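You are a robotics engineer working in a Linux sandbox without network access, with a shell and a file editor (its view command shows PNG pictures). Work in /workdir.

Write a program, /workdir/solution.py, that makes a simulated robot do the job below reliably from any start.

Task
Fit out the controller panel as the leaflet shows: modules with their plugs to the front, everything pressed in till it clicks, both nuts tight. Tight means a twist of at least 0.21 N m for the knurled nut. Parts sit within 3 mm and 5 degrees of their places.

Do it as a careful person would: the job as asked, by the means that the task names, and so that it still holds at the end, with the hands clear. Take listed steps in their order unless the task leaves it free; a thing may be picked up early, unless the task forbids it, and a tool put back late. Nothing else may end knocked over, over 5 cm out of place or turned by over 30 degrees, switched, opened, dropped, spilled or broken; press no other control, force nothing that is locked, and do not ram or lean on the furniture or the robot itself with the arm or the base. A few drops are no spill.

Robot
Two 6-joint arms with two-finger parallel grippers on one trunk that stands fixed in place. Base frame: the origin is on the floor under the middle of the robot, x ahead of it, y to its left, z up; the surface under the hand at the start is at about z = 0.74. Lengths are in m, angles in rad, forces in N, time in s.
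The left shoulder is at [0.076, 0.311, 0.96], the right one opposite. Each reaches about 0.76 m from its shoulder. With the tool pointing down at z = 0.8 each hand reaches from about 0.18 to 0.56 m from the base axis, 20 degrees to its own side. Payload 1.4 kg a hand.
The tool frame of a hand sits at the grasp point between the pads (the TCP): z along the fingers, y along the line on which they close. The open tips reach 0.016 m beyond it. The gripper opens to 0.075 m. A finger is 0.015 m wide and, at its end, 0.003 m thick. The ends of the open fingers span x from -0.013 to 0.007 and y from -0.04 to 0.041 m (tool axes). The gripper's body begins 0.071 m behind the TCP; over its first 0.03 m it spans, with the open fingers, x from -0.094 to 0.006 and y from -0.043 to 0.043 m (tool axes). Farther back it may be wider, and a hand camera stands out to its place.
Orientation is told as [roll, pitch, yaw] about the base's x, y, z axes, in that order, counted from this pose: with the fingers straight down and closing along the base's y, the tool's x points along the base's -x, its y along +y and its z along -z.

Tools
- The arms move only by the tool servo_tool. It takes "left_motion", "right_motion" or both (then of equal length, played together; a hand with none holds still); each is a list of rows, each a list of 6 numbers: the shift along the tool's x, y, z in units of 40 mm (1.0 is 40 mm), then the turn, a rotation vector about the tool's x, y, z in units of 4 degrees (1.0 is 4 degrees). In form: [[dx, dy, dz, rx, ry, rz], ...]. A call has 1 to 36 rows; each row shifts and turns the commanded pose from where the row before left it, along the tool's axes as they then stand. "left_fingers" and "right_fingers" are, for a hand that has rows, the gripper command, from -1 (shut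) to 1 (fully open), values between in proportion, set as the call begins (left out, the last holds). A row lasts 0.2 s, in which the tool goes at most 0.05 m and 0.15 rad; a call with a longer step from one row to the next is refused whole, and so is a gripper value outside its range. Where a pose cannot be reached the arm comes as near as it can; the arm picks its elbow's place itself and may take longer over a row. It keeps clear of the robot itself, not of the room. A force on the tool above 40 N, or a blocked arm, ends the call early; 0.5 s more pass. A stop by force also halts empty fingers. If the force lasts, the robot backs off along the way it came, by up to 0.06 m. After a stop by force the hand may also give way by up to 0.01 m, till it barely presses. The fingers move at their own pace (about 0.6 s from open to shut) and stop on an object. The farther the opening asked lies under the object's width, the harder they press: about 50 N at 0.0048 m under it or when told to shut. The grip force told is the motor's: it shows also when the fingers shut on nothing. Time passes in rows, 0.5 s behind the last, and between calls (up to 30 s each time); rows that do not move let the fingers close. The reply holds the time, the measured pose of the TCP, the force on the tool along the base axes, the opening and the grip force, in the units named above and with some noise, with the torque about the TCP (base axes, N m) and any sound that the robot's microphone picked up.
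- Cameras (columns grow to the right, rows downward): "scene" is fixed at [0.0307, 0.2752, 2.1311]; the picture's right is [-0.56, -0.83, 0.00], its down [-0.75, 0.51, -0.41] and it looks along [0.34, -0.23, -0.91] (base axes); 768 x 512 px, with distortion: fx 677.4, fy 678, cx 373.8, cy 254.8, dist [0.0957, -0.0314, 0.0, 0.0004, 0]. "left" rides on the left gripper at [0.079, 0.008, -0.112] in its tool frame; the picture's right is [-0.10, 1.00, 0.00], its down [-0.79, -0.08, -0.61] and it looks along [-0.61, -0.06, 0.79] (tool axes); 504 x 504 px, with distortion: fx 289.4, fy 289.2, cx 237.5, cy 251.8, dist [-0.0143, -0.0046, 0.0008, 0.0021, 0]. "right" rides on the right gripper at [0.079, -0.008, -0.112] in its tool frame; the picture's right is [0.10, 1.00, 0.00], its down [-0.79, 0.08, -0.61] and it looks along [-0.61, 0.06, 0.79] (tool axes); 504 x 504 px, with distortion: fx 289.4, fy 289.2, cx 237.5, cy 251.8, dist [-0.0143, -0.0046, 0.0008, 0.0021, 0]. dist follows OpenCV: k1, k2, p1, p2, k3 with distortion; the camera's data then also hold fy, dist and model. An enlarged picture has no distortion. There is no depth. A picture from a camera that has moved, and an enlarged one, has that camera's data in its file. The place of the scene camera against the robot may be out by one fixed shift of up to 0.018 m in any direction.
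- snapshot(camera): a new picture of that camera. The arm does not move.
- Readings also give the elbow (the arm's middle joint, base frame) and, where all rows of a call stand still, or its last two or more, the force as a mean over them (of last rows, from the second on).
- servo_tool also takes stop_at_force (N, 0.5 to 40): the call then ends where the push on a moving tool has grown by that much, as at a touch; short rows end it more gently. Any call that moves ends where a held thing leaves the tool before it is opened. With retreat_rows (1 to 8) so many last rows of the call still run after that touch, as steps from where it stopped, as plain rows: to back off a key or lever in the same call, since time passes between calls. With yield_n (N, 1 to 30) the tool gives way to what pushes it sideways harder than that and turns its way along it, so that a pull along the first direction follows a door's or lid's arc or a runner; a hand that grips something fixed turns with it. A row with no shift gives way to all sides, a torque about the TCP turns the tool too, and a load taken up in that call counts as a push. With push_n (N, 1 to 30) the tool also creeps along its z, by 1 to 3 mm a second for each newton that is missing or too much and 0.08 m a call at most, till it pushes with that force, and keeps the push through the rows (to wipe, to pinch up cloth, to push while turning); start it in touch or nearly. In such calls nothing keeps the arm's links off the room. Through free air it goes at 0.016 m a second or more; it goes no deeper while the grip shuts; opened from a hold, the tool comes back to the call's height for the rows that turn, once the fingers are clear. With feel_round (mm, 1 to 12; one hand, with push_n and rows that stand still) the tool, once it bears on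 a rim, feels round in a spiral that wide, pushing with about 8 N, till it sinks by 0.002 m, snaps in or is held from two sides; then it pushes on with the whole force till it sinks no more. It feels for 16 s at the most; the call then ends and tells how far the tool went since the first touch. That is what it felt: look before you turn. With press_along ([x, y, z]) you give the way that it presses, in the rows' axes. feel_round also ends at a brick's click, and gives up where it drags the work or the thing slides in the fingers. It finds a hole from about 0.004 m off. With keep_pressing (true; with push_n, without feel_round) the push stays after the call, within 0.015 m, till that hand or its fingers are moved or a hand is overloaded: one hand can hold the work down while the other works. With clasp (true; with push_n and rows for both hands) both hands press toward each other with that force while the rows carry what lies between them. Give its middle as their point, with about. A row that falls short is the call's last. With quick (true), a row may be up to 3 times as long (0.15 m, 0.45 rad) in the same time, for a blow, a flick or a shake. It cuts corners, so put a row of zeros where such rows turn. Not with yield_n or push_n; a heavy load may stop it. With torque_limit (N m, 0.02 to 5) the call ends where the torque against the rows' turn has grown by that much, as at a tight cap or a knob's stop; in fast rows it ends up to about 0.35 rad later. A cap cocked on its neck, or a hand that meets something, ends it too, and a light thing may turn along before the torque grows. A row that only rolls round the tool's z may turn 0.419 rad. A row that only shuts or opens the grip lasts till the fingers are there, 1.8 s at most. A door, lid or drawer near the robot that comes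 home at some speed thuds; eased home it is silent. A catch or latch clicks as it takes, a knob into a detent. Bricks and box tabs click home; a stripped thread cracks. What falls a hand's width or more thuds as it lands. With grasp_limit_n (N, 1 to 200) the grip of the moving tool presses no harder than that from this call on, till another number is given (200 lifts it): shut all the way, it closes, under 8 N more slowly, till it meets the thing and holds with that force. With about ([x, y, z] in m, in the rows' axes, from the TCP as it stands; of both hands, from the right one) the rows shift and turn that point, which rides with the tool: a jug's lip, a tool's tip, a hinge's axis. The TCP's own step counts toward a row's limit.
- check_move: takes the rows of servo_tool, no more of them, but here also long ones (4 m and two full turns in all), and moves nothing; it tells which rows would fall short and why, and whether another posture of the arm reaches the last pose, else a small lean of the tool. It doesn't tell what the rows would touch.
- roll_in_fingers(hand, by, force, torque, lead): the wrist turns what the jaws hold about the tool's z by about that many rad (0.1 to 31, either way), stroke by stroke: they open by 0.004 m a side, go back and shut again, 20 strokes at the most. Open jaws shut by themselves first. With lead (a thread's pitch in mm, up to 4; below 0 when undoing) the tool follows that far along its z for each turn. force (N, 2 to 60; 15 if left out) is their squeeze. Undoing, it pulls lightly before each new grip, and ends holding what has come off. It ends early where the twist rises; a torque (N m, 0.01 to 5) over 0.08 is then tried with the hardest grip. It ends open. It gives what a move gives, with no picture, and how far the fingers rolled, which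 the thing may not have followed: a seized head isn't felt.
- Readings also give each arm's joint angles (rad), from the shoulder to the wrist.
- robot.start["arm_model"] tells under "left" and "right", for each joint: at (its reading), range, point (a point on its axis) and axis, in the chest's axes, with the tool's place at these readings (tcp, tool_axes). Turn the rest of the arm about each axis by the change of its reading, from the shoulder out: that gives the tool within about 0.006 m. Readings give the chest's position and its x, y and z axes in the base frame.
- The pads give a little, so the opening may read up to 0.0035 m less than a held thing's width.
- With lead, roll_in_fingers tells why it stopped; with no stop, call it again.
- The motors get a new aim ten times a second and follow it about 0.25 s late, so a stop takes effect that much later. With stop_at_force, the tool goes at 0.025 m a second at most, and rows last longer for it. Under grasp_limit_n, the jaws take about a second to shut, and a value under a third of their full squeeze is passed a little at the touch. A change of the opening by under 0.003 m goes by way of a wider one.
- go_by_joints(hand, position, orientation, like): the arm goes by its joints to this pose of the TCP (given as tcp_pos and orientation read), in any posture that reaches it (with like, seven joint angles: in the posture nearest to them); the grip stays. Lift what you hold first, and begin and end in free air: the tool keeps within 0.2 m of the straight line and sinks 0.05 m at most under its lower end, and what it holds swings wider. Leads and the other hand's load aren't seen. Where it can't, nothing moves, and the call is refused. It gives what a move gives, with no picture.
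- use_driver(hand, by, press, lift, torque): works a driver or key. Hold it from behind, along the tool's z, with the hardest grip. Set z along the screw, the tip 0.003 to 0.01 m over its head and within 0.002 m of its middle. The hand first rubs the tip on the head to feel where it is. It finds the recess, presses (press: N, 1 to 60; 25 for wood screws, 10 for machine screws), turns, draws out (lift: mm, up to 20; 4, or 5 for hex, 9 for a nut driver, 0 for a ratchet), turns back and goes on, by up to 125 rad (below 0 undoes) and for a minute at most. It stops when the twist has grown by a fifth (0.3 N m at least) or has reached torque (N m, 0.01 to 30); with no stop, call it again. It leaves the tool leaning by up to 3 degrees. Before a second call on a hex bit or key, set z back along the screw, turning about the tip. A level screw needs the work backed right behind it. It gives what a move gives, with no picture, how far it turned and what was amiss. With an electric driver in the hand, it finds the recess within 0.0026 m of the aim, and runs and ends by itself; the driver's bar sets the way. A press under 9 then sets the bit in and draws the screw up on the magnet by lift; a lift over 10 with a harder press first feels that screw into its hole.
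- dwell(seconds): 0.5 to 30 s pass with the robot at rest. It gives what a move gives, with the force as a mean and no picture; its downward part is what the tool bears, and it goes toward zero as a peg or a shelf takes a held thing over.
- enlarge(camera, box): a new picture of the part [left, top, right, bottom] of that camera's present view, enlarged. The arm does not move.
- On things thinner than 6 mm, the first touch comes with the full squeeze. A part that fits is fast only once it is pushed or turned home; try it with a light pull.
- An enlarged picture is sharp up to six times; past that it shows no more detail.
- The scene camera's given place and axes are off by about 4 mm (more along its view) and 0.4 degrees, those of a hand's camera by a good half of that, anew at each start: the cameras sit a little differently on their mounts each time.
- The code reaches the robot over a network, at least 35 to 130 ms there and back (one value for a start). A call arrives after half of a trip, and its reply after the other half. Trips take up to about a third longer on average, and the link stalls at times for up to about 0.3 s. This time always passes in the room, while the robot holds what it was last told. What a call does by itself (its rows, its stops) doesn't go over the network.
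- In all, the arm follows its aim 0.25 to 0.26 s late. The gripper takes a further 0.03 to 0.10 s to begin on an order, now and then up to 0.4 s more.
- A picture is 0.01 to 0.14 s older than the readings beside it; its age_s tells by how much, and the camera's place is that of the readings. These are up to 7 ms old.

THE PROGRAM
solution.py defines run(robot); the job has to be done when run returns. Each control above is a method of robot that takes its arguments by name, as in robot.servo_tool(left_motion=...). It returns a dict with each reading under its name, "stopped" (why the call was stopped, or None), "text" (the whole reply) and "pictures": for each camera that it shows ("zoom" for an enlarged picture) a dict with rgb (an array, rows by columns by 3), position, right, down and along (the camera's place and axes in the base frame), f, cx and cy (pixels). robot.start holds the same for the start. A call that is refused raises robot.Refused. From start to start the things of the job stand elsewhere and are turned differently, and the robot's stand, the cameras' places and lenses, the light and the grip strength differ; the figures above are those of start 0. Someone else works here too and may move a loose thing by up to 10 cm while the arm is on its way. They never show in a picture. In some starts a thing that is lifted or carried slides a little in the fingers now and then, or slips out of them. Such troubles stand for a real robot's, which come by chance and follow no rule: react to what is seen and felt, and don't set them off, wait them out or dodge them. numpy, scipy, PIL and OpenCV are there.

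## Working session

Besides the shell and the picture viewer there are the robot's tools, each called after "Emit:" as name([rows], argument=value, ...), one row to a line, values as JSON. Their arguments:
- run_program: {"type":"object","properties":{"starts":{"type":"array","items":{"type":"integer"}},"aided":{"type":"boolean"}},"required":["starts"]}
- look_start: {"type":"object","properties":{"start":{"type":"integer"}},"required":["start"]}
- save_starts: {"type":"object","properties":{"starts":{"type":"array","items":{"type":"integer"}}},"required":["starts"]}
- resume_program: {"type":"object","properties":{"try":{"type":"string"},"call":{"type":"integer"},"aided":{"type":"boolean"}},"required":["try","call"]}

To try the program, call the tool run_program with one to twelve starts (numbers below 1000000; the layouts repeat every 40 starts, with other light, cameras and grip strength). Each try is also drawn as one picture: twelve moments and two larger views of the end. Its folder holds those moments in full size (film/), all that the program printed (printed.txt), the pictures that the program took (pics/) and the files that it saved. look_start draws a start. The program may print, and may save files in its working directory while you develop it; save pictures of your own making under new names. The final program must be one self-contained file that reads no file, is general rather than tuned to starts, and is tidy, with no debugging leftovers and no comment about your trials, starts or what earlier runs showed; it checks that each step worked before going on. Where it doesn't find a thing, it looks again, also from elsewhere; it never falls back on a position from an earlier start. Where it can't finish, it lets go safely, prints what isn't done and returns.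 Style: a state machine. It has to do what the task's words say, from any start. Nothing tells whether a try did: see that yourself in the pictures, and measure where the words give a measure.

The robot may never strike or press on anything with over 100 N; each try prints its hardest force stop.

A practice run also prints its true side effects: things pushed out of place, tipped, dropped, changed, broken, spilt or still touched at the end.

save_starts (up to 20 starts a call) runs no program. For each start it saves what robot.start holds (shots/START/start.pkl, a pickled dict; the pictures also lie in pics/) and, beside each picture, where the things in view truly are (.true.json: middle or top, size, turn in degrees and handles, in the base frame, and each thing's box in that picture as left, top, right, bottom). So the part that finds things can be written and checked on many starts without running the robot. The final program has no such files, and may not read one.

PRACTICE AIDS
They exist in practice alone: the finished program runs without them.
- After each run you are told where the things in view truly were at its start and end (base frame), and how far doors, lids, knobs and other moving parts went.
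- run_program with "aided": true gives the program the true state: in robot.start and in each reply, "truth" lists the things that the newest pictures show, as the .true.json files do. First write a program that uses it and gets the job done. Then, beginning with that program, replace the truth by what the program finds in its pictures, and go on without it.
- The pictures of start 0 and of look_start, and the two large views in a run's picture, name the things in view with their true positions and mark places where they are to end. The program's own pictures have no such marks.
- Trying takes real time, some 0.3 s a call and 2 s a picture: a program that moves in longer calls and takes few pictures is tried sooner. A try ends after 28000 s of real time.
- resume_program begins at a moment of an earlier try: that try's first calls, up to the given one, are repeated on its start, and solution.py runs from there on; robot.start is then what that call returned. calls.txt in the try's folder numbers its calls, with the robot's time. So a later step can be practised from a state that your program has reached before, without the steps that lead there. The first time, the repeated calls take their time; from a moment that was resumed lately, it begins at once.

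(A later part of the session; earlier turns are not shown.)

View /workdir/runs/023_start125/pics/004_scene.png

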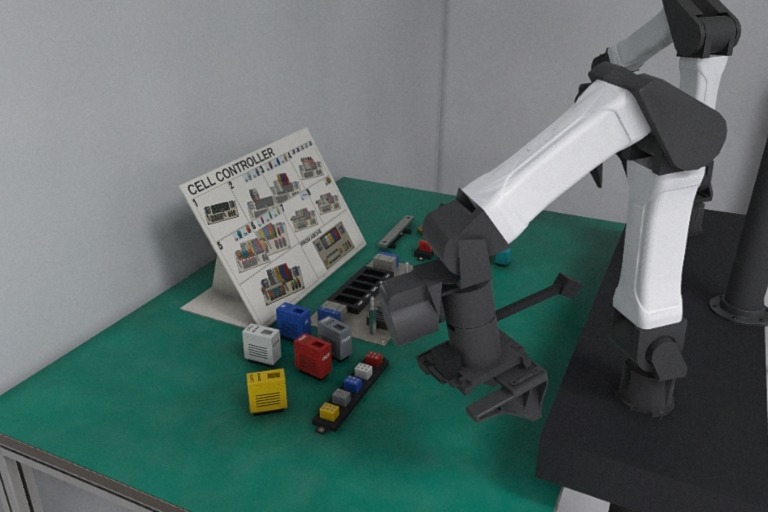

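```bash
cd /workdir && cat t21.py && cat dev.py && cat src/b_vis.py
```

```text
"""replay the survey of logged runs with the present code; compare with the truth and the log"""
from ov import *
import re
class Rb:
    Refused=ValueError
    def __init__(s,run):
        s.run=run; s.R=rec(run); s.start=dict(s.R['start']); s.start['pictures']={c:load(f'runs/{run}/pics/000_{c}') for c in ('left','right','scene')}
        s.i=next(i for i,(n,k,r) in enumerate(s.R['rec']) if n=='snapshot' and k['camera']=='scene')
    def snapshot(s,camera): s.i+=1; return {'pictures':{'scene':shot(s.run,s.i)}}
    def enlarge(s,camera,box): s.i+=1; return {'pictures':{'zoom':shot(s.run,s.i)}}
for run in sys.argv[1:]:
    j=Job(Rb(run))
    for h in j.hands: h.parked=True
    t=time.time(); j.survey()
    line=next(l for l in open(f'runs/{run}/log.txt') if 'panel [' in l); old=[]
    for e in line.split(']',1)[1].split('|'):
        m=re.match(r'\s*([a-z ]+?) (None|\[(.*)\])',e); old.append((m[1],None if m[2]=='None' else np.array(m[3].split(),float)))
    out=[]
    for th in j.things:
        c=[p for n,p in old if n==th.name and p is not None]
        if th.pose is None: out.append(f'{th.name} NONE'+(' (was found)' if len(c)==sum(n==th.name for n,p in old) else ''))
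        elif not c or min(np.linalg.norm(p[:3]-th.pose[:3,3]*1e3) for p in c)>3: out.append(f'{th.name} {pr(th.pose).round()} was {[p[:3] for p in c]}')
    print(run,f'{time.time()-t:.0f}s',' | '.join(out),flush=True)
import json, pickle, glob, os, time, sys
_src=''.join(open(f).read() for f in sorted(glob.glob('/workdir/src/[a-y]_*.py')))
exec(compile(_src,'ALL','exec'))
open('/workdir/v/ALL.py','w').write(_src)
from mont import mont
np.set_printoptions(precision=2,suppress=True,linewidth=200)
def load(path):
    c=json.load(open(path+'.json')); c['rgb']=cv2.imread(path+'.png')[:,:,::-1]; return c
def overlay(pic,items,scale=1,gain=1.0):
    im=np.clip(255*(pic.rgb[:,:,::-1]/255)**gain,0,255).astype(np.uint8).copy()
    if scale!=1: im=cv2.resize(im,None,fx=scale,fy=scale,interpolation=cv2.INTER_CUBIC)
    for it in items:
        shape,pose=it[:2]; others=it[2] if len(it)>2 else ()
        o=Outline(pic,shape,pose,others)
        if not len(o): continue
        o.measure(3,1.0); m,w=o.match(pose,1.8)
        for p,ww in zip(o.pixels,w):
            cv2.circle(im,tuple((((p+.5)*scale-.5)*16).round().astype(int).tolist()),14,(0,255,255) if ww>.3 else (255,0,255),-1,cv2.LINE_AA,4)
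    return im
def pr(T): return np.r_[T[:3,3]*1e3,turn_of(T[:3,:3])/DEG]
def mmdeg(v): return np.r_[v[:3]*1e3,v[3:]/DEG]
def firmness(*a): return np.linalg.inv(doubt_of(*a))


# ---------------------------------------------------------------- shapes

class Shape:
    """A rigid thing made of convex solids and of outlines on their faces (given in mm)."""

    def __init__(self):
        self.solids = []
        self.paints = []
        self.edges = []

    def prism(self, outline, z0, z1, colour, radius=0.0, smooth=False, creases=True):
        """An upright prism over a counter-clockwise outline; without a colour it only hides and blocks."""
        outline = np.asarray(outline, float)
        low = np.c_[outline, np.full(len(outline), z0)] * MM
        high = np.c_[outline, np.full(len(outline), z1)] * MM
        along = np.roll(low, -1, 0) - low
        sides = unit(np.c_[along[:, 1], -along[:, 0], along[:, 2]])
        normals = np.vstack([sides, UP, -UP])
        offsets = np.r_[(sides * low).sum(1), z1 * MM, -z0 * MM]
        self.solids.append((normals, offsets, np.vstack([low, high])))
        self.paints.append(colour)
        if colour is not None:
            for i in range(len(outline)):
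                j = (i + 1) % len(outline)
                self.edge(high[i], high[j], sides[i], UP, colour, radius, creases)
                self.edge(low[i], low[j], sides[i], -UP, colour, radius, creases)
                self.edge(low[j], high[j], sides[i], sides[j], colour, 0 if smooth else radius, creases and not smooth)
        return self

    def box(self, x, y, z, colour, **look):
        return self.prism(rectangle(x, y), z[0], z[1], colour, **look)

    def hull(self, points):
        points = np.asarray(points, float) * MM
        planes = np.unique(ConvexHull(points).equations.round(7), axis=0)
        self.solids.append((planes[:, :3], -planes[:, 3], points))
        self.paints.append(None)
        return self

    def opening(self, outline, z, colour, face=UP):
        """The rim of a hole in a level face of the given colour."""
        rim = np.c_[outline, np.full(len(outline), z)] * MM
        for a, b in zip(rim, np.roll(rim, -1, 0)):
            self.edge(b, a, face, face, colour, 0, True)
        return self

    def joined(self, other, pose):
        """This shape with another fixed to it."""
        both, R = Shape(), pose[:3, :3]
        both.solids = self.solids + [(normals @ R.T, offsets + normals @ R.T @ pose[:3, 3], apply(pose, corners))
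                                     for normals, offsets, corners in other.solids]
        both.paints = self.paints + other.paints
        both.edges = self.edges + [np.r_[apply(pose, row[:3]), apply(pose, row[3:6]), R @ row[6:9], R @ row[9:12],
                                         row[12:]] for row in other.edges]
        return both

    def edge(self, a, b, face, other_face, colour, radius, crease):
        self.edges.append(np.r_[a, b, face, other_face, colour, radius * MM, crease])

    def table(self):
        return np.array(self.edges, float)

    def corners(self):
        return np.vstack([solid[2] for solid in self.solids])

    def skin(self):
        """Points all over the solids, closer together on the small ones."""
        skin = []
        for _, _, corners in self.solids:
            spacing = np.clip(np.linalg.norm(np.ptp(corners, axis=0)) / 14, 3 * MM, 9 * MM)
            shares = np.array([(i, j, 16 - i - j) for i in range(17) for j in range(17 - i)]) / 16
            points = (shares @ corners[ConvexHull(corners).simplices]).reshape(-1, 3)
            cells = (points / (spacing * np.array([1, 0.5, 1]))).round()
            skin += [corners, points[np.unique(cells, axis=0, return_index=True)[1]]]
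        return np.vstack(skin)

    def hides(self, eye, points, slack=0.0):
        """Which of the points lie behind or inside a solid, seen from the eye (own axes)."""
        rays = points - eye
        hidden = np.zeros(len(points), bool)
        for normals, offsets, _ in self.solids:
            room = offsets + slack - normals @ eye
            rate = rays @ normals.T
            reach = room / np.where(np.abs(rate) < 1e-12, 1e-12, rate)
            enter = np.where(rate < 0, reach, 0).max(1)
            leave = np.where(rate >= 0, reach, 1).min(1)
            hidden |= (enter < leave) & (enter < 1)
        return hidden

    def top_under(self, point):
        """The height of the highest upright solid under or over a point (own axes), or 0."""
        return max([0.0] + [corners[:, 2].max() for normals, offsets, corners in self.solids
                            if (normals[:-2] @ point < offsets[:-2]).all()])


def rectangle(x, y):
    return np.array([[x[0], y[0]], [x[1], y[0]], [x[1], y[1]], [x[0], y[1]]], float)


def polygon(x, y, radius, sides=20, phase=0.0):
    angle = phase + np.arange(sides) * 2 * np.pi / sides
    return np.c_[x + radius * np.cos(angle), y + radius * np.sin(angle)]


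def around(middle, half):
    return middle - half, middle + half


# ---------------------------------------------------------------- pictures

class Picture:
    """A camera picture with its lens and its pose; a coarser grain widens the search for edges in it."""

    def __init__(self, shot, pose=None, grain=1.0):
        self.rgb = np.asarray(shot["rgb"], np.float32)
        self.grain = grain
        axes = np.array([shot["right"], shot["down"], shot["along"]], float).T
        self.pose = frame(shot["position"], Rotation.from_matrix(axes).as_matrix()) if pose is None else pose
        self.focal = np.array([shot["f"], shot.get("fy", shot["f"])], float)
        self.centre = np.array([shot["cx"], shot["cy"]], float)
        self.dist = np.array(shot.get("dist", np.zeros(5)), float)
        self.size = np.array(self.rgb.shape[1::-1])

    @property
    def eye(self):
        return self.pose[:3, 3]

    def project(self, points):
        """Pixels of the points; those behind the camera land far outside."""
        local = (np.asarray(points) - self.eye) @ self.pose[:3, :3]
        xy = local[..., :2] / np.maximum(local[..., 2:], 1e-3)
        x, y = xy[..., 0], xy[..., 1]
        r2 = np.minimum(x * x + y * y, 1.8)
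        k1, k2, p1, p2, k3 = self.dist
        gain = 1 + r2 * (k1 + r2 * (k2 + r2 * k3))
        x0, y0 = np.clip(x, -1.3, 1.3), np.clip(y, -1.3, 1.3)
        bent = np.stack([x * gain + 2 * p1 * x0 * y0 + p2 * (r2 + 2 * x0 * x0),
                         y * gain + 2 * p2 * x0 * y0 + p1 * (r2 + 2 * y0 * y0)], -1)
        return np.where(local[..., 2:] > 0.01, bent * self.focal + self.centre, -1e4)

    def rays(self, pixels):
        matrix = np.array([[self.focal[0], 0, self.centre[0]], [0, self.focal[1], self.centre[1]], [0, 0, 1]])
        xy = cv2.undistortPoints(np.asarray(pixels, float).reshape(-1, 1, 2), matrix, self.dist)[:, 0]
        return unit(np.c_[xy, np.ones(len(xy))] @ self.pose[:3, :3].T)

    def inside(self, pixels, margin=3):
        return ((pixels > margin) & (pixels < self.size - 1 - margin)).all(-1)

    def sample(self, pixels, image=None):
        flat = np.asarray(pixels, np.float32).reshape(-1, 2)
        count = len(flat)
        flat = np.vstack([flat, np.zeros((-count % 1024 or (count == 0) * 1024, 2), np.float32)])
        image = self.rgb if image is None else image
        out = cv2.remap(image, flat.reshape(-1, 1024, 2), None, cv2.INTER_LINEAR, borderMode=cv2.BORDER_REPLICATE)
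        return out.reshape((-1,) + image.shape[2:])[:count].reshape(np.shape(pixels)[:-1] + image.shape[2:])


def likeness(seen, colour):
    """How well (0 to 1) a seen colour fits a paint under unknown shading.
    A mirror may show any colour, and brass may glare white."""
    colour = np.asarray(colour, np.float32)
    shade = np.clip((seen * colour).sum(-1) / ((colour * colour).sum(-1) + 1), 0.3, 1.45)
    miss = np.linalg.norm(seen - shade[..., None] * colour, axis=-1)
    fit = np.where(colour.any(-1), 1 / (1 + (miss / (14 + 0.17 * np.linalg.norm(seen, axis=-1))) ** 4), 0.7)
    return np.maximum(fit, ramp(seen[..., :2].min(-1), 180, 225) * (colour == PAINT["brass"]).all(-1))


class Outline:
    """Points along those edges of a shape that a picture should show. Upright faces of metal mirror the mat."""

    def __init__(self, picture, shape, pose, others=(), spacing=7.0, limit=700):
        self.picture = picture
        table = shape.table
        eye = apply(inv(pose), picture.eye)
        sight = unit(eye - (table[:, :3] + table[:, 3:6]) / 2)
        facing = np.c_[(table[:, 6:9] * sight).sum(1), (table[:, 9:12] * sight).sum(1)]
        rim = (facing.max(1) > 0) & (facing.min(1) <= 0)
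        crease = (facing.min(1) > 0.08) & (table[:, 16] > 0)
        ends = picture.project(apply(pose, table[:, :6].reshape(-1, 2, 3)))
        length = np.minimum(np.linalg.norm(ends[:, 1] - ends[:, 0], axis=1), 1500)
        counts = np.where(rim | crease, np.maximum(np.round(length / spacing - 0.3), length > 2.5), 0).astype(int)
        edge = np.repeat(np.arange(len(table)), counts)
        share = (np.arange(len(edge)) - np.repeat(np.cumsum(counts) - counts, counts) + 0.7) / (counts[edge] + 0.4)
        points = self.points_on(table, edge, share, rim[edge], eye)
        keep = np.flatnonzero(picture.inside(picture.project(apply(pose, points)), 4))
        keep = keep[np.linspace(0, len(keep) - 1, min(len(keep), 2 * limit)).astype(int)]
        near = points[keep] + unit(eye - points[keep]) * (0.4 * MM + 3 * table[edge[keep], 15:16])
        shown = ~shape.hides(eye, near, -0.05 * MM)
        for other, other_pose, slack in others:
            back = inv(other_pose)
            shown &= ~other.hides(apply(back, picture.eye), apply(back @ pose, near), slack)
        keep = keep[shown]
        keep = keep[np.linspace(0, len(keep) - 1, min(len(keep), limit)).astype(int)]
        self.edge, self.share, self.rim, self.points = edge[keep], share[keep], rim[edge[keep]], points[keep]
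        row = table[self.edge]
        upright = np.maximum(row[:, 6:9] @ pose[2, :3], row[:, 9:12] @ pose[2, :3]) < 0.6
        metal = (row[:, None, 12:15] == [PAINT["tin"], PAINT["brass"]]).all(2).any(1)
        self.colour = row[:, 12:15] * ~(upright & metal)[:, None]
        self.trust = np.where((self.rim | (row[:, 15] == 0)) & self.colour.any(1), 1.0, 0.4)
        self.span = np.minimum(length[self.edge] / np.maximum(counts[self.edge], 1), spacing)
        along = unit(row[:, 3:6] - row[:, :3])
        self.pixels = picture.project(apply(pose, self.points))
        self.along = unit(picture.project(apply(pose, self.points + along * 1e-4)) - self.pixels)
        self.normal = self.along[:, ::-1] * [1, -1]
        outward = np.where(self.rim[:, None], row[:, 6:9] + row[:, 9:12], np.cross(along, row[:, 6:9]))
        side = ((picture.project(apply(pose, self.points + outward * 1e-4)) - self.pixels) * self.normal).sum(1)
        self.normal *= np.where(side < 0, -1, 1)[:, None]

    @staticmethod
    def points_on(table, edge, share, rim, eye):
        row = table[edge]
        points = row[:, :3] + (row[:, 3:6] - row[:, :3]) * share[:, None]
        corner = row[:, 6:9] + row[:, 9:12]
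        grazed = unit(np.cross(row[:, 3:6] - row[:, :3], points - eye))
        grazed *= np.sign((grazed * corner).sum(1))[:, None]
        return points + row[:, 15:16] * (np.where(rim[:, None], grazed, unit(corner)) - corner)

    def __len__(self):
        return len(self.points)

    def measure(self, reach, blur):
        """Finds up to three colour steps across the outline at each point."""
        steps = np.arange(-reach - 5, reach + 6)
        slide = np.linspace(-0.4, 0.4, 5)[None, :, None] * self.span[:, None, None] * self.along[:, None, :]
        grid = (self.pixels[:, None, :] + slide)[:, None] + steps[None, :, None, None] * self.normal[:, None, None, :]
        profile = self.picture.sample(grid).mean(2)
        slope = np.linalg.norm(ndimage.gaussian_filter1d(profile, blur, axis=1, order=1), axis=2)
        level = ndimage.gaussian_filter1d(np.linalg.norm(profile, axis=2), 2.5, axis=1)
        contrast = slope / (level + 90)
        strength = contrast ** 2 / (contrast ** 2 + 0.012 ** 2) * (0.55 + np.minimum(contrast / 0.2, 0.45))
        strength *= np.roll(likeness(profile, self.colour[:, None, :]), 3, axis=1)
        peak = (slope >= np.roll(slope, 1, 1)) & (slope > np.roll(slope, -1, 1)) & (np.abs(steps) <= reach)
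        strength *= peak & self.picture.inside(grid[:, :, 2], 1)
        best = np.argsort(-strength, axis=1)[:, :3].clip(1, len(steps) - 2)
        before, at, after = (np.take_along_axis(slope, best + k, 1) for k in (-1, 0, 1))
        fine = np.clip(0.5 * (before - after) / np.minimum(before - 2 * at + after, -1e-6), -0.5, 0.5)
        self.offsets = steps[best] + fine
        self.strength = np.take_along_axis(strength, best, 1)

    def match(self, pose, width):
        """Each point's miss (px) to its likeliest colour step, and that step's weight."""
        moved = ((self.picture.project(apply(pose, self.points)) - self.pixels) * self.normal).sum(1)
        miss = self.offsets - moved[:, None]
        weight = self.strength / (1 + (miss / width) ** 2) ** 2
        best = weight.argmax(1)[:, None]
        return np.take_along_axis(miss, best, 1)[:, 0], np.take_along_axis(weight, best, 1)[:, 0]

    def slopes(self, pose, pivot):
        """How each point moves across the outline (px) as the pose is nudged."""
        points = apply(pose, self.points)
        here = self.picture.project(points)
        by_shift = np.stack([((self.picture.project(points + d) - here) * self.normal).sum(1)
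                             for d in np.eye(3) * 1e-5], 1) / 1e-5
        return np.c_[by_shift, np.cross(points - pivot, by_shift)]


class Fit:
    """A pose found in pictures: with the share of its outline that was met, and its uncertainty."""

    def __init__(self, pose, score=0.0, count=0, doubt=None):
        self.pose, self.score, self.count, self.doubt = pose, score, count, doubt


def doubt_of(shifts, turns, axes=None):
    """The covariance of a pose that is good to so many mm and degrees along the given axes."""
    sigma = np.r_[np.broadcast_to(shifts, 3) * MM, np.broadcast_to(turns, 3) * DEG]
    both = np.kron(np.eye(2), np.eye(3) if axes is None else axes)
    return both @ np.diag(sigma ** 2) @ both.T


def fit_pose(pictures, shape, start, doubt, others=(), reaches=(10, 5, 3), guess=None, pivot=None):
    """Draws a shape's edges onto the colour steps of the pictures, held near a guess with this doubt."""
    prior = np.linalg.inv(doubt)
    guess = start if guess is None else guess
    anchor = np.zeros(3) if pivot is None else apply(inv(guess), pivot)
    pose = start
    for reach in reaches:
        outlines = [o for o in (Outline(p, shape, pose, others) for p in pictures) if len(o)]
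        if sum(map(len, outlines)) < 12:
            return Fit(pose)
        for outline in outlines:
            outline.measure(round(reach * outline.picture.grain), 1.0 if reach < 8 else 1.3)
        for width in np.geomspace(0.8 * reach, max(1.0, 0.2 * reach), 6):
            centre = apply(pose, anchor)
            away = np.r_[apply(guess, anchor) - centre, gap(pose, guess)[3:]]
            normal, pull = prior.copy(), prior @ away
            for outline in outlines:
                miss, weight = outline.match(pose, width * outline.picture.grain)
                slopes = outline.slopes(pose, centre)
                weighted = slopes.T * (weight * outline.trust / (1.0 + 0.5 * width ** 2) / outline.picture.grain)
                normal += weighted @ slopes
                pull += weighted @ miss
            pose = nudged(pose, np.linalg.solve(normal, pull), centre)
    met = np.concatenate([np.minimum(o.match(pose, 1.8 * o.picture.grain)[1] / 0.45, 1) * o.trust for o in outlines])
    score = met.sum() / sum(o.trust.sum() for o in outlines)
    return Fit(pose, score, len(met), np.linalg.inv(normal))


def sweep(picture, shape, guesses, doubt, pivot, others=(), keep=3):
    """Slides the guesses across the picture as far as the doubt allows; gives the poses that match best."""
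    tried = []
    for guess in guesses:
        outline = Outline(picture, shape, guess, others, limit=200)
        if len(outline) < 12:
            continue
        root = np.linalg.cholesky(doubt)
        points = apply(guess, outline.points)
        moves = np.array([picture.project(apply(nudged(np.eye(4), 0.1 * step, pivot), points)) - outline.pixels
                          for step in root.T]) / 0.1
        drift = moves.mean(1)
        _, sizes, ways = np.linalg.svd((moves - drift[:, None]).reshape(6, -1).T, full_matrices=False)
        radius = np.clip(3 * np.linalg.norm(drift, 2), 5, 70)
        count = min(3, int(sizes[0] / np.sqrt(len(points)) / max(1.5, radius / 15)))
        for share in np.linspace(-2, 2, 2 * count + 1) if count else [0]:
            step = root @ (share * (ways[0] - np.linalg.pinv(drift.T) @ drift.T @ ways[0]))
            tried.append((nudged(guess, step, pivot), root @ np.linalg.pinv(drift.T), radius))
    if not tried:
        return []
    radius = max(entry[2] for entry in tried)
    scale = max(1.0, radius / 22)
    smooth = cv2.GaussianBlur(picture.rgb, (0, 0), 1.1 * scale)
    level = np.linalg.norm(smooth, axis=2)[..., None] + 90
    dx, dy = (cv2.Sobel(smooth, cv2.CV_32F, *d, scale=scale / 8) / level for d in ((1, 0), (0, 1)))
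    tensor = np.dstack([(dx * dx).sum(2), (dx * dy).sum(2), (dy * dy).sum(2)])
    ticks = np.arange(-radius, radius + 0.1, 1.5 * scale)
    slides = np.stack(np.meshgrid(ticks, ticks), -1)
    paints, found = {}, []
    for pose, follow, _ in tried:
        outline = Outline(picture, shape, pose, others, limit=200)
        if len(outline) < 12:
            continue
        spots = outline.pixels + slides[:, :, None, :]
        nx, ny = outline.normal.T
        t = picture.sample(spots, tensor)
        across = t[..., 0] * nx * nx + 2 * t[..., 1] * nx * ny + t[..., 2] * ny * ny
        vote = np.maximum(3 * across - 2 * (t[..., 0] + t[..., 2]), 0)
        vote = np.sqrt(vote / (vote + 0.035 ** 2)) * picture.inside(spots, 0)
        for colour in np.unique(outline.colour, axis=0):
            if tuple(colour) not in paints:
                paints[tuple(colour)] = likeness(smooth, colour).astype(np.float32)
            own = (outline.colour == colour).all(1)
            inner = spots[:, :, own] - outline.normal[own] * (1.5 + 1.5 * scale)
            vote[:, :, own] *= picture.sample(inner, paints[tuple(colour)])
        score = (vote * outline.trust).sum(2) / (outline.trust.sum() + 8)
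        for row, column in np.argwhere((score == ndimage.maximum_filter(score, 7)) & (score > 0.6 * score.max())):
            found.append((score[row, column], nudged(pose, follow @ slides[row, column], pivot)))
    return [pose for _, pose in sorted(found, key=lambda entry: -entry[0])[:keep]]


def find_pose(pictures, shape, guess, doubt, pivot, others=(), good=0.8):
    """Fits a shape at the guess and, unless that is plainly right, wherever else the doubt lets it be."""
    def merit(fit):
        miss = gap_at(guess, fit.pose, pivot)
        return fit.score - 0.01 * np.clip(miss @ np.linalg.solve(doubt, miss) - 8, 0, 25)

    fits = [fit_pose(pictures, shape, guess, doubt, others, pivot=pivot)]
    if fits[0].score < good:
        fits += [fit_pose(pictures, shape, start, doubt, others, (12, 7, 4, 3), guess, pivot)
                 for start in sweep(pictures[0], shape, [guess], doubt, pivot, others)]
    return max(fits, key=merit)
```

```bash
cd /workdir && cat runs/023_start125/pics/004_scene.json | head -c 700; echo; python - <<'E'
import cv2, numpy as np
p='runs/023_start125/pics/'
a=cv2.imread(p+'000_scene.png')
ims=[cv2.imread(p+n+'.png') for n in ('011_left','014_left','018_right','021_right')]
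top=np.hstack([cv2.resize(a,(756,504)),ims[0]]); bot=np.hstack([cv2.resize(i,(420,420)) for i in ims[1:]])
cv2.imwrite('v/a.png',np.vstack([top,bot]))
E
cat src/d_arm.py
```

```text
{"position": [0.0453, 1.1144, 1.4285], "right": [-0.8961, -0.4438, 0.0], "down": [-0.1986, 0.4009, -0.8943], "along": [0.3969, -0.8014, -0.4474], "f": 677.4, "cx": 373.8, "cy": 254.8, "fy": 678.0, "dist": [0.0957, -0.0314, 0.0, 0.0004, 0], "model": "radial", "age_s": 0.07}


# ---------------------------------------------------------------- the arms

JOINTS = [0, 1, 3, 4, 5, 6]
STIFFNESS = np.array([80.0, 80.0, 80.0, 10.0, 10.0, 10.0])
FULL_OPENING = 75.0
TRUNK_BERTH = 0.23


class Trouble(Exception):
    """A move was cut short, or the load was lost."""


class Blocked(Trouble):
    """The tool fell too far behind its aim."""


class Chain:
    """The kinematics of one arm, for one posture or for many at a time."""

    def __init__(self, model, chest):
        self.zero = np.array(model["at"])[JOINTS]
        self.low, self.high = np.array(model["range"])[JOINTS].T
        self.points = apply(chest, np.array(model["point"])[JOINTS])
        self.axes = unit(np.array(model["axis"])[JOINTS] @ chest[:3, :3].T)
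        self.tool = chest @ frame(model["tcp"], Rotation.from_matrix(np.transpose(model["tool_axes"])).as_matrix())
        self.centre = self.points[5] + self.axes[5] * ((self.points[4] - self.points[5]) @ self.axes[5])
        self.straight = self.zero[2] - angle_about(self.axes[1], *np.diff(self.points[1:4], axis=0))
        self.twists = np.zeros((6, 4, 4))
        self.twists[:, :3, :3] = np.cross(np.eye(3), self.axes[:, None, :])
        self.twists[:, :3, 3] = np.cross(self.points, self.axes)

    def forward(self, q):
        """The tool's pose, a point on each joint's axis, and these axes."""
        angles = (q - self.zero)[..., None, None]
        steps = np.eye(4) + np.sin(angles) * self.twists + (1 - np.cos(angles)) * (self.twists @ self.twists)
        T = np.broadcast_to(np.eye(4), steps.shape[:-3] + (4, 4))
        points, axes = [], []
        for i in range(6):
            points.append(T[..., :3, :3] @ self.points[i] + T[..., :3, 3])
            axes.append(T[..., :3, :3] @ self.axes[i])
            T = T @ steps[..., i, :, :]
        return T @ self.tool, np.stack(points, -2), np.stack(axes, -2)

    def pose(self, q):
        return self.forward(q)[0]

    def jacobian(self, q, point):
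        _, points, axes = self.forward(q)
        return np.c_[np.cross(axes, point - points), axes].T

    def inverse(self, goals, least_bend=0.0):
        """The postures with the elbow up that reach the goals, or that stretch toward them."""
        base, shoulder, elbow, wrist = self.points[:4]
        upright, across, _, _, hinge, spindle = self.axes
        moved = goals @ inv(self.tool)
        R = moved[..., :3, :3]
        centre = R @ self.centre + moved[..., :3, 3] - base
        swing = angle_about(upright, self.centre - base, centre)
        pointing = turned_about(upright, -swing, R @ spindle)
        side = np.sign(np.cross(hinge, spindle) @ across)
        nod = side * (np.arcsin(np.clip(pointing @ across, -1, 1)) - np.arcsin(spindle @ across))
        pitch = angle_about(across, turned_about(hinge, nod, spindle), pointing)
        level = (turned_about(upright, swing, across)[..., None, :] @ R)[..., 0, :]
        roll = angle_about(spindle, level, turned_about(hinge, -nod, across))
        reach = (turned_about(upright, -swing, centre) + base - shoulder
                 - turned_about(across, pitch, self.centre - wrist))
        upper, lower = elbow - shoulder, wrist - elbow
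        cosine = (((reach * reach).sum(-1) - upper @ upper - lower @ lower)
                  / (2 * np.linalg.norm(upper) * np.linalg.norm(lower)))
        fold = np.arccos(np.clip(cosine, -1, np.cos(least_bend))) - angle_about(across, upper, lower)
        lift = angle_about(across, upper + turned_about(across, fold, lower), reach)
        middle = (self.low + self.high) / 2
        return middle + wrapped(self.zero + np.stack([swing, lift, fold, pitch - lift - fold, nod, roll], -1) - middle)

    def slack(self, q):
        """How far (rad) a posture is from the joints' ends and from a straight elbow."""
        return np.minimum(np.minimum(q - self.low, self.high - q).min(-1), (q[..., 2] - self.straight - 0.2) / 2)

    def levers(self, q):
        """How hard the arm's weight bears on each joint, in rough measure."""
        _, points, axes = self.forward(q)
        masses = np.stack([points[..., 2, :], points[..., 3, :], self.pose(q)[..., :3, 3]], -2)
        weights = np.array([[0, 0, 0], [1, 1.6, 0.5], [0, 1.6, 0.5], [0, 0, 2], [0, 0, 2], [0, 0, 2]])
        arms = masses[..., None, :, :] - points[..., :, None, :]
        return (np.cross(axes[..., :, None, :], arms)[..., 2] * weights).sum(-1)


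class Arm:
    """Drives one arm through its soft, sticky joints and tracks how far it truly lies from its readings."""

    def __init__(self, robot, side):
        self.robot, self.side = robot, side
        start = robot.start
        self.chain = Chain(start["arm_model"][side], frame(start["chest position"]))
        self.q = self.chain.zero
        self.sense = np.zeros(6)
        self.sounds = []
        self.popped = False
        self.take(start)
        self.aim = self.q.copy()
        self.adrift, self.rows = False, 0
        # For each joint: how far it rests from its aim, and how far it trails that aim when it moves.
        self.lag = np.c_[np.zeros(6), [5, 14, 10, 9, 7, 6]] * 1e-3
        self.lag_doubt = np.array([np.diag([8e-3, 0.4 * width]) ** 2 for width in self.lag[:, 1]])
        # The errors of the readings: each joint's offset, play and sag, then a shift of the whole arm.
        self.errors = np.zeros(21)
        self.doubt = np.diag(np.r_[[20, 25, 25, 50, 50, 50], [4, 1.5, 1.5, 2, 3, 3], [0, 15, 15, 30, 20, 0],
                                   [12, 12, 4]] * 1e-3) ** 2

    def take(self, reply):
        """Notes the readings of a reply."""
        self.reply = reply
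        self.stop = reply.get("stopped") or ("out of reach" if "out of reach" in reply.get("text", "") else "")
        self.stop = self.stop or ("the elbow has snapped through" if self.overstretched else "")
        self.sounds.append(str(reply.get("heard")))
        self.popped |= "pop" in self.sounds[-1]
        turned = Rotation.from_euler("xyz", self.reading("orientation")).as_matrix()
        q = self.chain.inverse(frame(self.reading("tcp_pos"), turned @ TOOL_DOWN))
        self.sense = np.clip(self.sense + (q - self.q) / 2.5e-3, -1, 1)
        self.q = q

    def reading(self, name):
        return np.array(self.reply[f"{self.side}_{name}"], float)

    def heard(self, sound):
        return any(sound in sounds for sounds in self.sounds)

    @property
    def opening(self):
        return float(self.reading("opening")) / MM

    @property
    def overstretched(self):
        return self.reading("joint angles")[JOINTS[2]] < self.chain.straight

    def offsets(self, q, sense):
        offset, play, sag = self.errors[:18].reshape(3, 6)
        return offset + play * sense + sag * self.chain.levers(q)

    def pose_at(self, q, sense):
        return frame(self.errors[18:]) @ self.chain.pose(q + self.offsets(q, sense))

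    @property
    def pose(self):
        """Where the tool truly is."""
        return self.pose_at(self.q, self.sense)

    def postures(self, goals, least_bend=0.0):
        """The joints' true angles with the tool at the goals."""
        return self.chain.inverse(frame(-self.errors[18:]) @ goals, least_bend)

    def solve(self, goals, sense=0.0):
        """The readings at which the tool would truly be at the goals, or as near as the joints allow."""
        true = self.postures(goals, max(0.05, 0.2 + self.offsets(self.q, 0.0)[2]))
        q = true - self.offsets(true - self.offsets(true, sense), sense)
        return np.clip(q, self.chain.low + 0.02, self.chain.high - 0.02)

    def slack(self, goals):
        """How easily the tool gets to the goals; below 0 where it doesn't, or where the wrist would meet the trunk."""
        wrists = (goals @ inv(self.chain.tool) @ np.r_[self.chain.centre, 1])[..., :2]
        return np.minimum(self.chain.slack(self.postures(goals)), 6 * (np.linalg.norm(wrists, axis=-1) - TRUNK_BERTH))

    def sensitivity(self, point):
        """How the errors move what the hand carries at this point."""
        jacobian = self.chain.jacobian(self.q + self.offsets(self.q, self.sense), point - self.errors[18:])
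        return np.hstack([jacobian, jacobian * self.sense, jacobian * self.chain.levers(self.q), np.eye(6, 3)])

    def doubt_at(self, point):
        slopes = self.sensitivity(point)
        return slopes @ self.doubt @ slopes.T

    def correct(self, thing, fit, point):
        """Shares the gap between where a thing was expected and where it was seen between arm and thing."""
        seen = inv(self.pose) @ fit.pose
        own = apply(inv(thing.pose), point)
        slopes = self.sensitivity(point)
        before = slopes @ self.doubt @ slopes.T + thing.doubt
        gain = self.doubt @ slopes.T @ np.linalg.inv(before)
        left = thing.doubt @ np.linalg.inv(before)
        miss = gap_at(thing.pose, fit.pose, point)
        thing.pose = nudged(thing.pose, left @ miss, point) if thing.loose else thing.pose
        for _ in range(3):
            now = self.pose @ seen
            self.errors -= gain @ np.r_[apply(now, own) - apply(thing.pose, own), gap(thing.pose, now)[3:]]
        self.doubt = self.doubt - gain @ (before - fit.doubt) @ gain.T
        if thing.loose:
            thing.pose = self.pose @ seen
            thing.doubt = thing.doubt - left @ (before - fit.doubt) @ left.T

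    def bend(self, q, force, point, torque=(0, 0, 0)):
        """How far the aim must lie beyond a posture for the tool to push with this force at a point."""
        return self.chain.jacobian(q, point).T @ np.r_[force, torque] / STIFFNESS

    def aims_for(self, postures):
        """Aims that lead the joints through the postures, each ahead by its joint's friction."""
        rest, width = self.lag.T
        lead = np.clip((self.aim - self.q - rest) / width, -1, 1)
        aims, last = [], self.q
        for q in postures:
            lead = np.clip(lead + (q - last) / 3e-3, -1, 1)
            aims.append(q + rest + width * lead)
            last = q
        return np.array(aims)

    def send(self, aims, opening=None, still=0, **options):
        """Plays the aims, one a row, in as few calls as may be."""
        aims = np.array(aims).reshape(-1, 6)
        aims[:, 2] = np.maximum(aims[:, 2], self.chain.straight + 0.14)
        rows, at = [], self.chain.pose(self.aim)
        for goal in self.chain.pose(aims):
            step = gap(at, goal)
            pieces = 1 + int(max(np.linalg.norm(step[:3]) / 0.048, np.linalg.norm(step[3:]) / 0.145))
            for piece in [between(at, goal, (i + 1) / pieces) for i in range(pieces)]:
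                local = inv(at) @ piece
                rows.append(np.r_[local[:3, 3] / 0.04, turn_of(local[:3, :3]) / (4 * DEG)].tolist())
                at = piece
        rows += [[0.0] * 6] * still
        if opening is not None:
            options[f"{self.side}_fingers"] = float(np.clip(2 * opening / FULL_OPENING - 1, -1, 1))
        before = self.q
        for first in range(0, len(rows), 36):
            self.take(self.robot.servo_tool(**{f"{self.side}_motion": rows[first:first + 36]}, **options))
            if self.stop:
                break
        self.aim = self.q.copy() if self.stop else aims[-1]
        self.adrift |= bool(self.stop)
        self.rows += len(rows)
        travel = np.abs(self.q - before).sum()
        self.doubt[:6, :6] += np.diag([1, 1, 1, 2, 2, 2]) ** 2 * (0.6e-3 ** 2 + 2e-3 ** 2 * travel)
        self.doubt[18:, 18:] += np.eye(3) * (0.1e-3 ** 2 + 0.6e-3 ** 2 * travel)
        self.lag_doubt[:, 0, 0] += 0.5e-3 ** 2 + 4e-3 ** 2 * travel

    def glide(self, poses, speed=1.0, opening=None, still=0):
        """Moves through free air along the poses, easing in and out, and learns how the joints trail."""
        poses = [self.pose] + list(poses)
        fine = [self.pose]
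        for a, b in zip(poses, poses[1:]):
            step = gap(a, b)
            pieces = 1 + int(max(np.linalg.norm(step[:3]) / 0.02, np.linalg.norm(step[3:]) / 0.1))
            fine += [between(a, b, (i + 1) / pieces) for i in range(pieces)]
        path = self.solve(np.array(fine), self.sense)
        heading = np.clip(self.sense + (path[-1] - path[max(-3, -len(path))]) / 2.5e-3, -1, 1)
        path += np.linspace(0, self.offsets(self.q, self.sense) - self.offsets(self.q, heading), len(path))
        steps = np.array([gap(a, b) for a, b in zip(fine, fine[1:])])
        effort = np.max([np.linalg.norm(steps[:, :3], axis=1) / 0.04, np.linalg.norm(steps[:, 3:], axis=1) / 0.12,
                         np.abs(np.diff(path, axis=0)).max(1) / 0.13], axis=0)
        marks = np.r_[0, np.cumsum(effort + 1e-9)]
        count = int(np.ceil(marks[-1] / speed + 2 * min(1.0, 4 * marks[-1]) + 0.5))
        pace = np.minimum(np.minimum(np.arange(count) + 0.7, count - 0.6 - np.arange(count)), 2.0)
        at = np.cumsum(pace) / pace.sum() * marks[-1]
        postures = np.transpose([np.interp(at, marks, joint) for joint in path.T])
        tail = postures[-1] - np.vstack([self.q, postures])[max(-4, -count - 1)]
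        self.send(self.aims_for(postures), opening, still)
        due = self.aim - self.lag[:, 0]
        behind = np.linalg.norm(gap(self.chain.pose(self.q), self.chain.pose(due)).reshape(2, 3), axis=1)
        if self.adrift:
            self.anchor()
        elif np.abs(due - self.q).max() > 0.07 and (behind > (15 * MM, 3.5 * DEG)).any():
            self.adrift = True
            raise Blocked("the arm was held up")
        else:
            self.learn_lag(tail)

    def anchor(self):
        """After a stop or many rows the robot's aim is a little off: sets it to a known one again."""
        pose = self.chain.pose(self.aim)
        orientation = Rotation.from_matrix(pose[:3, :3] @ TOOL_DOWN).as_euler("xyz")
        with contextlib.suppress(self.robot.Refused):
            self.take(self.robot.go_by_joints(hand=self.side, position=pose[:3, 3].tolist(),
                                              orientation=orientation.tolist(),
                                              like=np.insert(self.aim, 2, 0).tolist()))
            self.adrift, self.rows = bool(self.stop), 0

    def fold_back(self):
        """Bends an overstretched elbow the right way again."""
        self.aim = self.q + (0, -0.45, 0.6, -0.15, 0, 0)
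        self.anchor()

    def learn_lag(self, tail):
        for joint in np.flatnonzero(np.abs(tail) > 6e-3):
            row = np.array([1.0, np.sign(tail[joint])])
            doubt = self.lag_doubt[joint]
            gain = doubt @ row / (row @ doubt @ row + 2.5e-3 ** 2)
            self.lag[joint] += gain * np.clip(self.aim[joint] - self.q[joint] - row @ self.lag[joint], -0.02, 0.02)
            self.lag[joint, 1] = max(self.lag[joint, 1], 2e-3)
            self.lag_doubt[joint] = doubt - np.outer(gain, row @ doubt)
```

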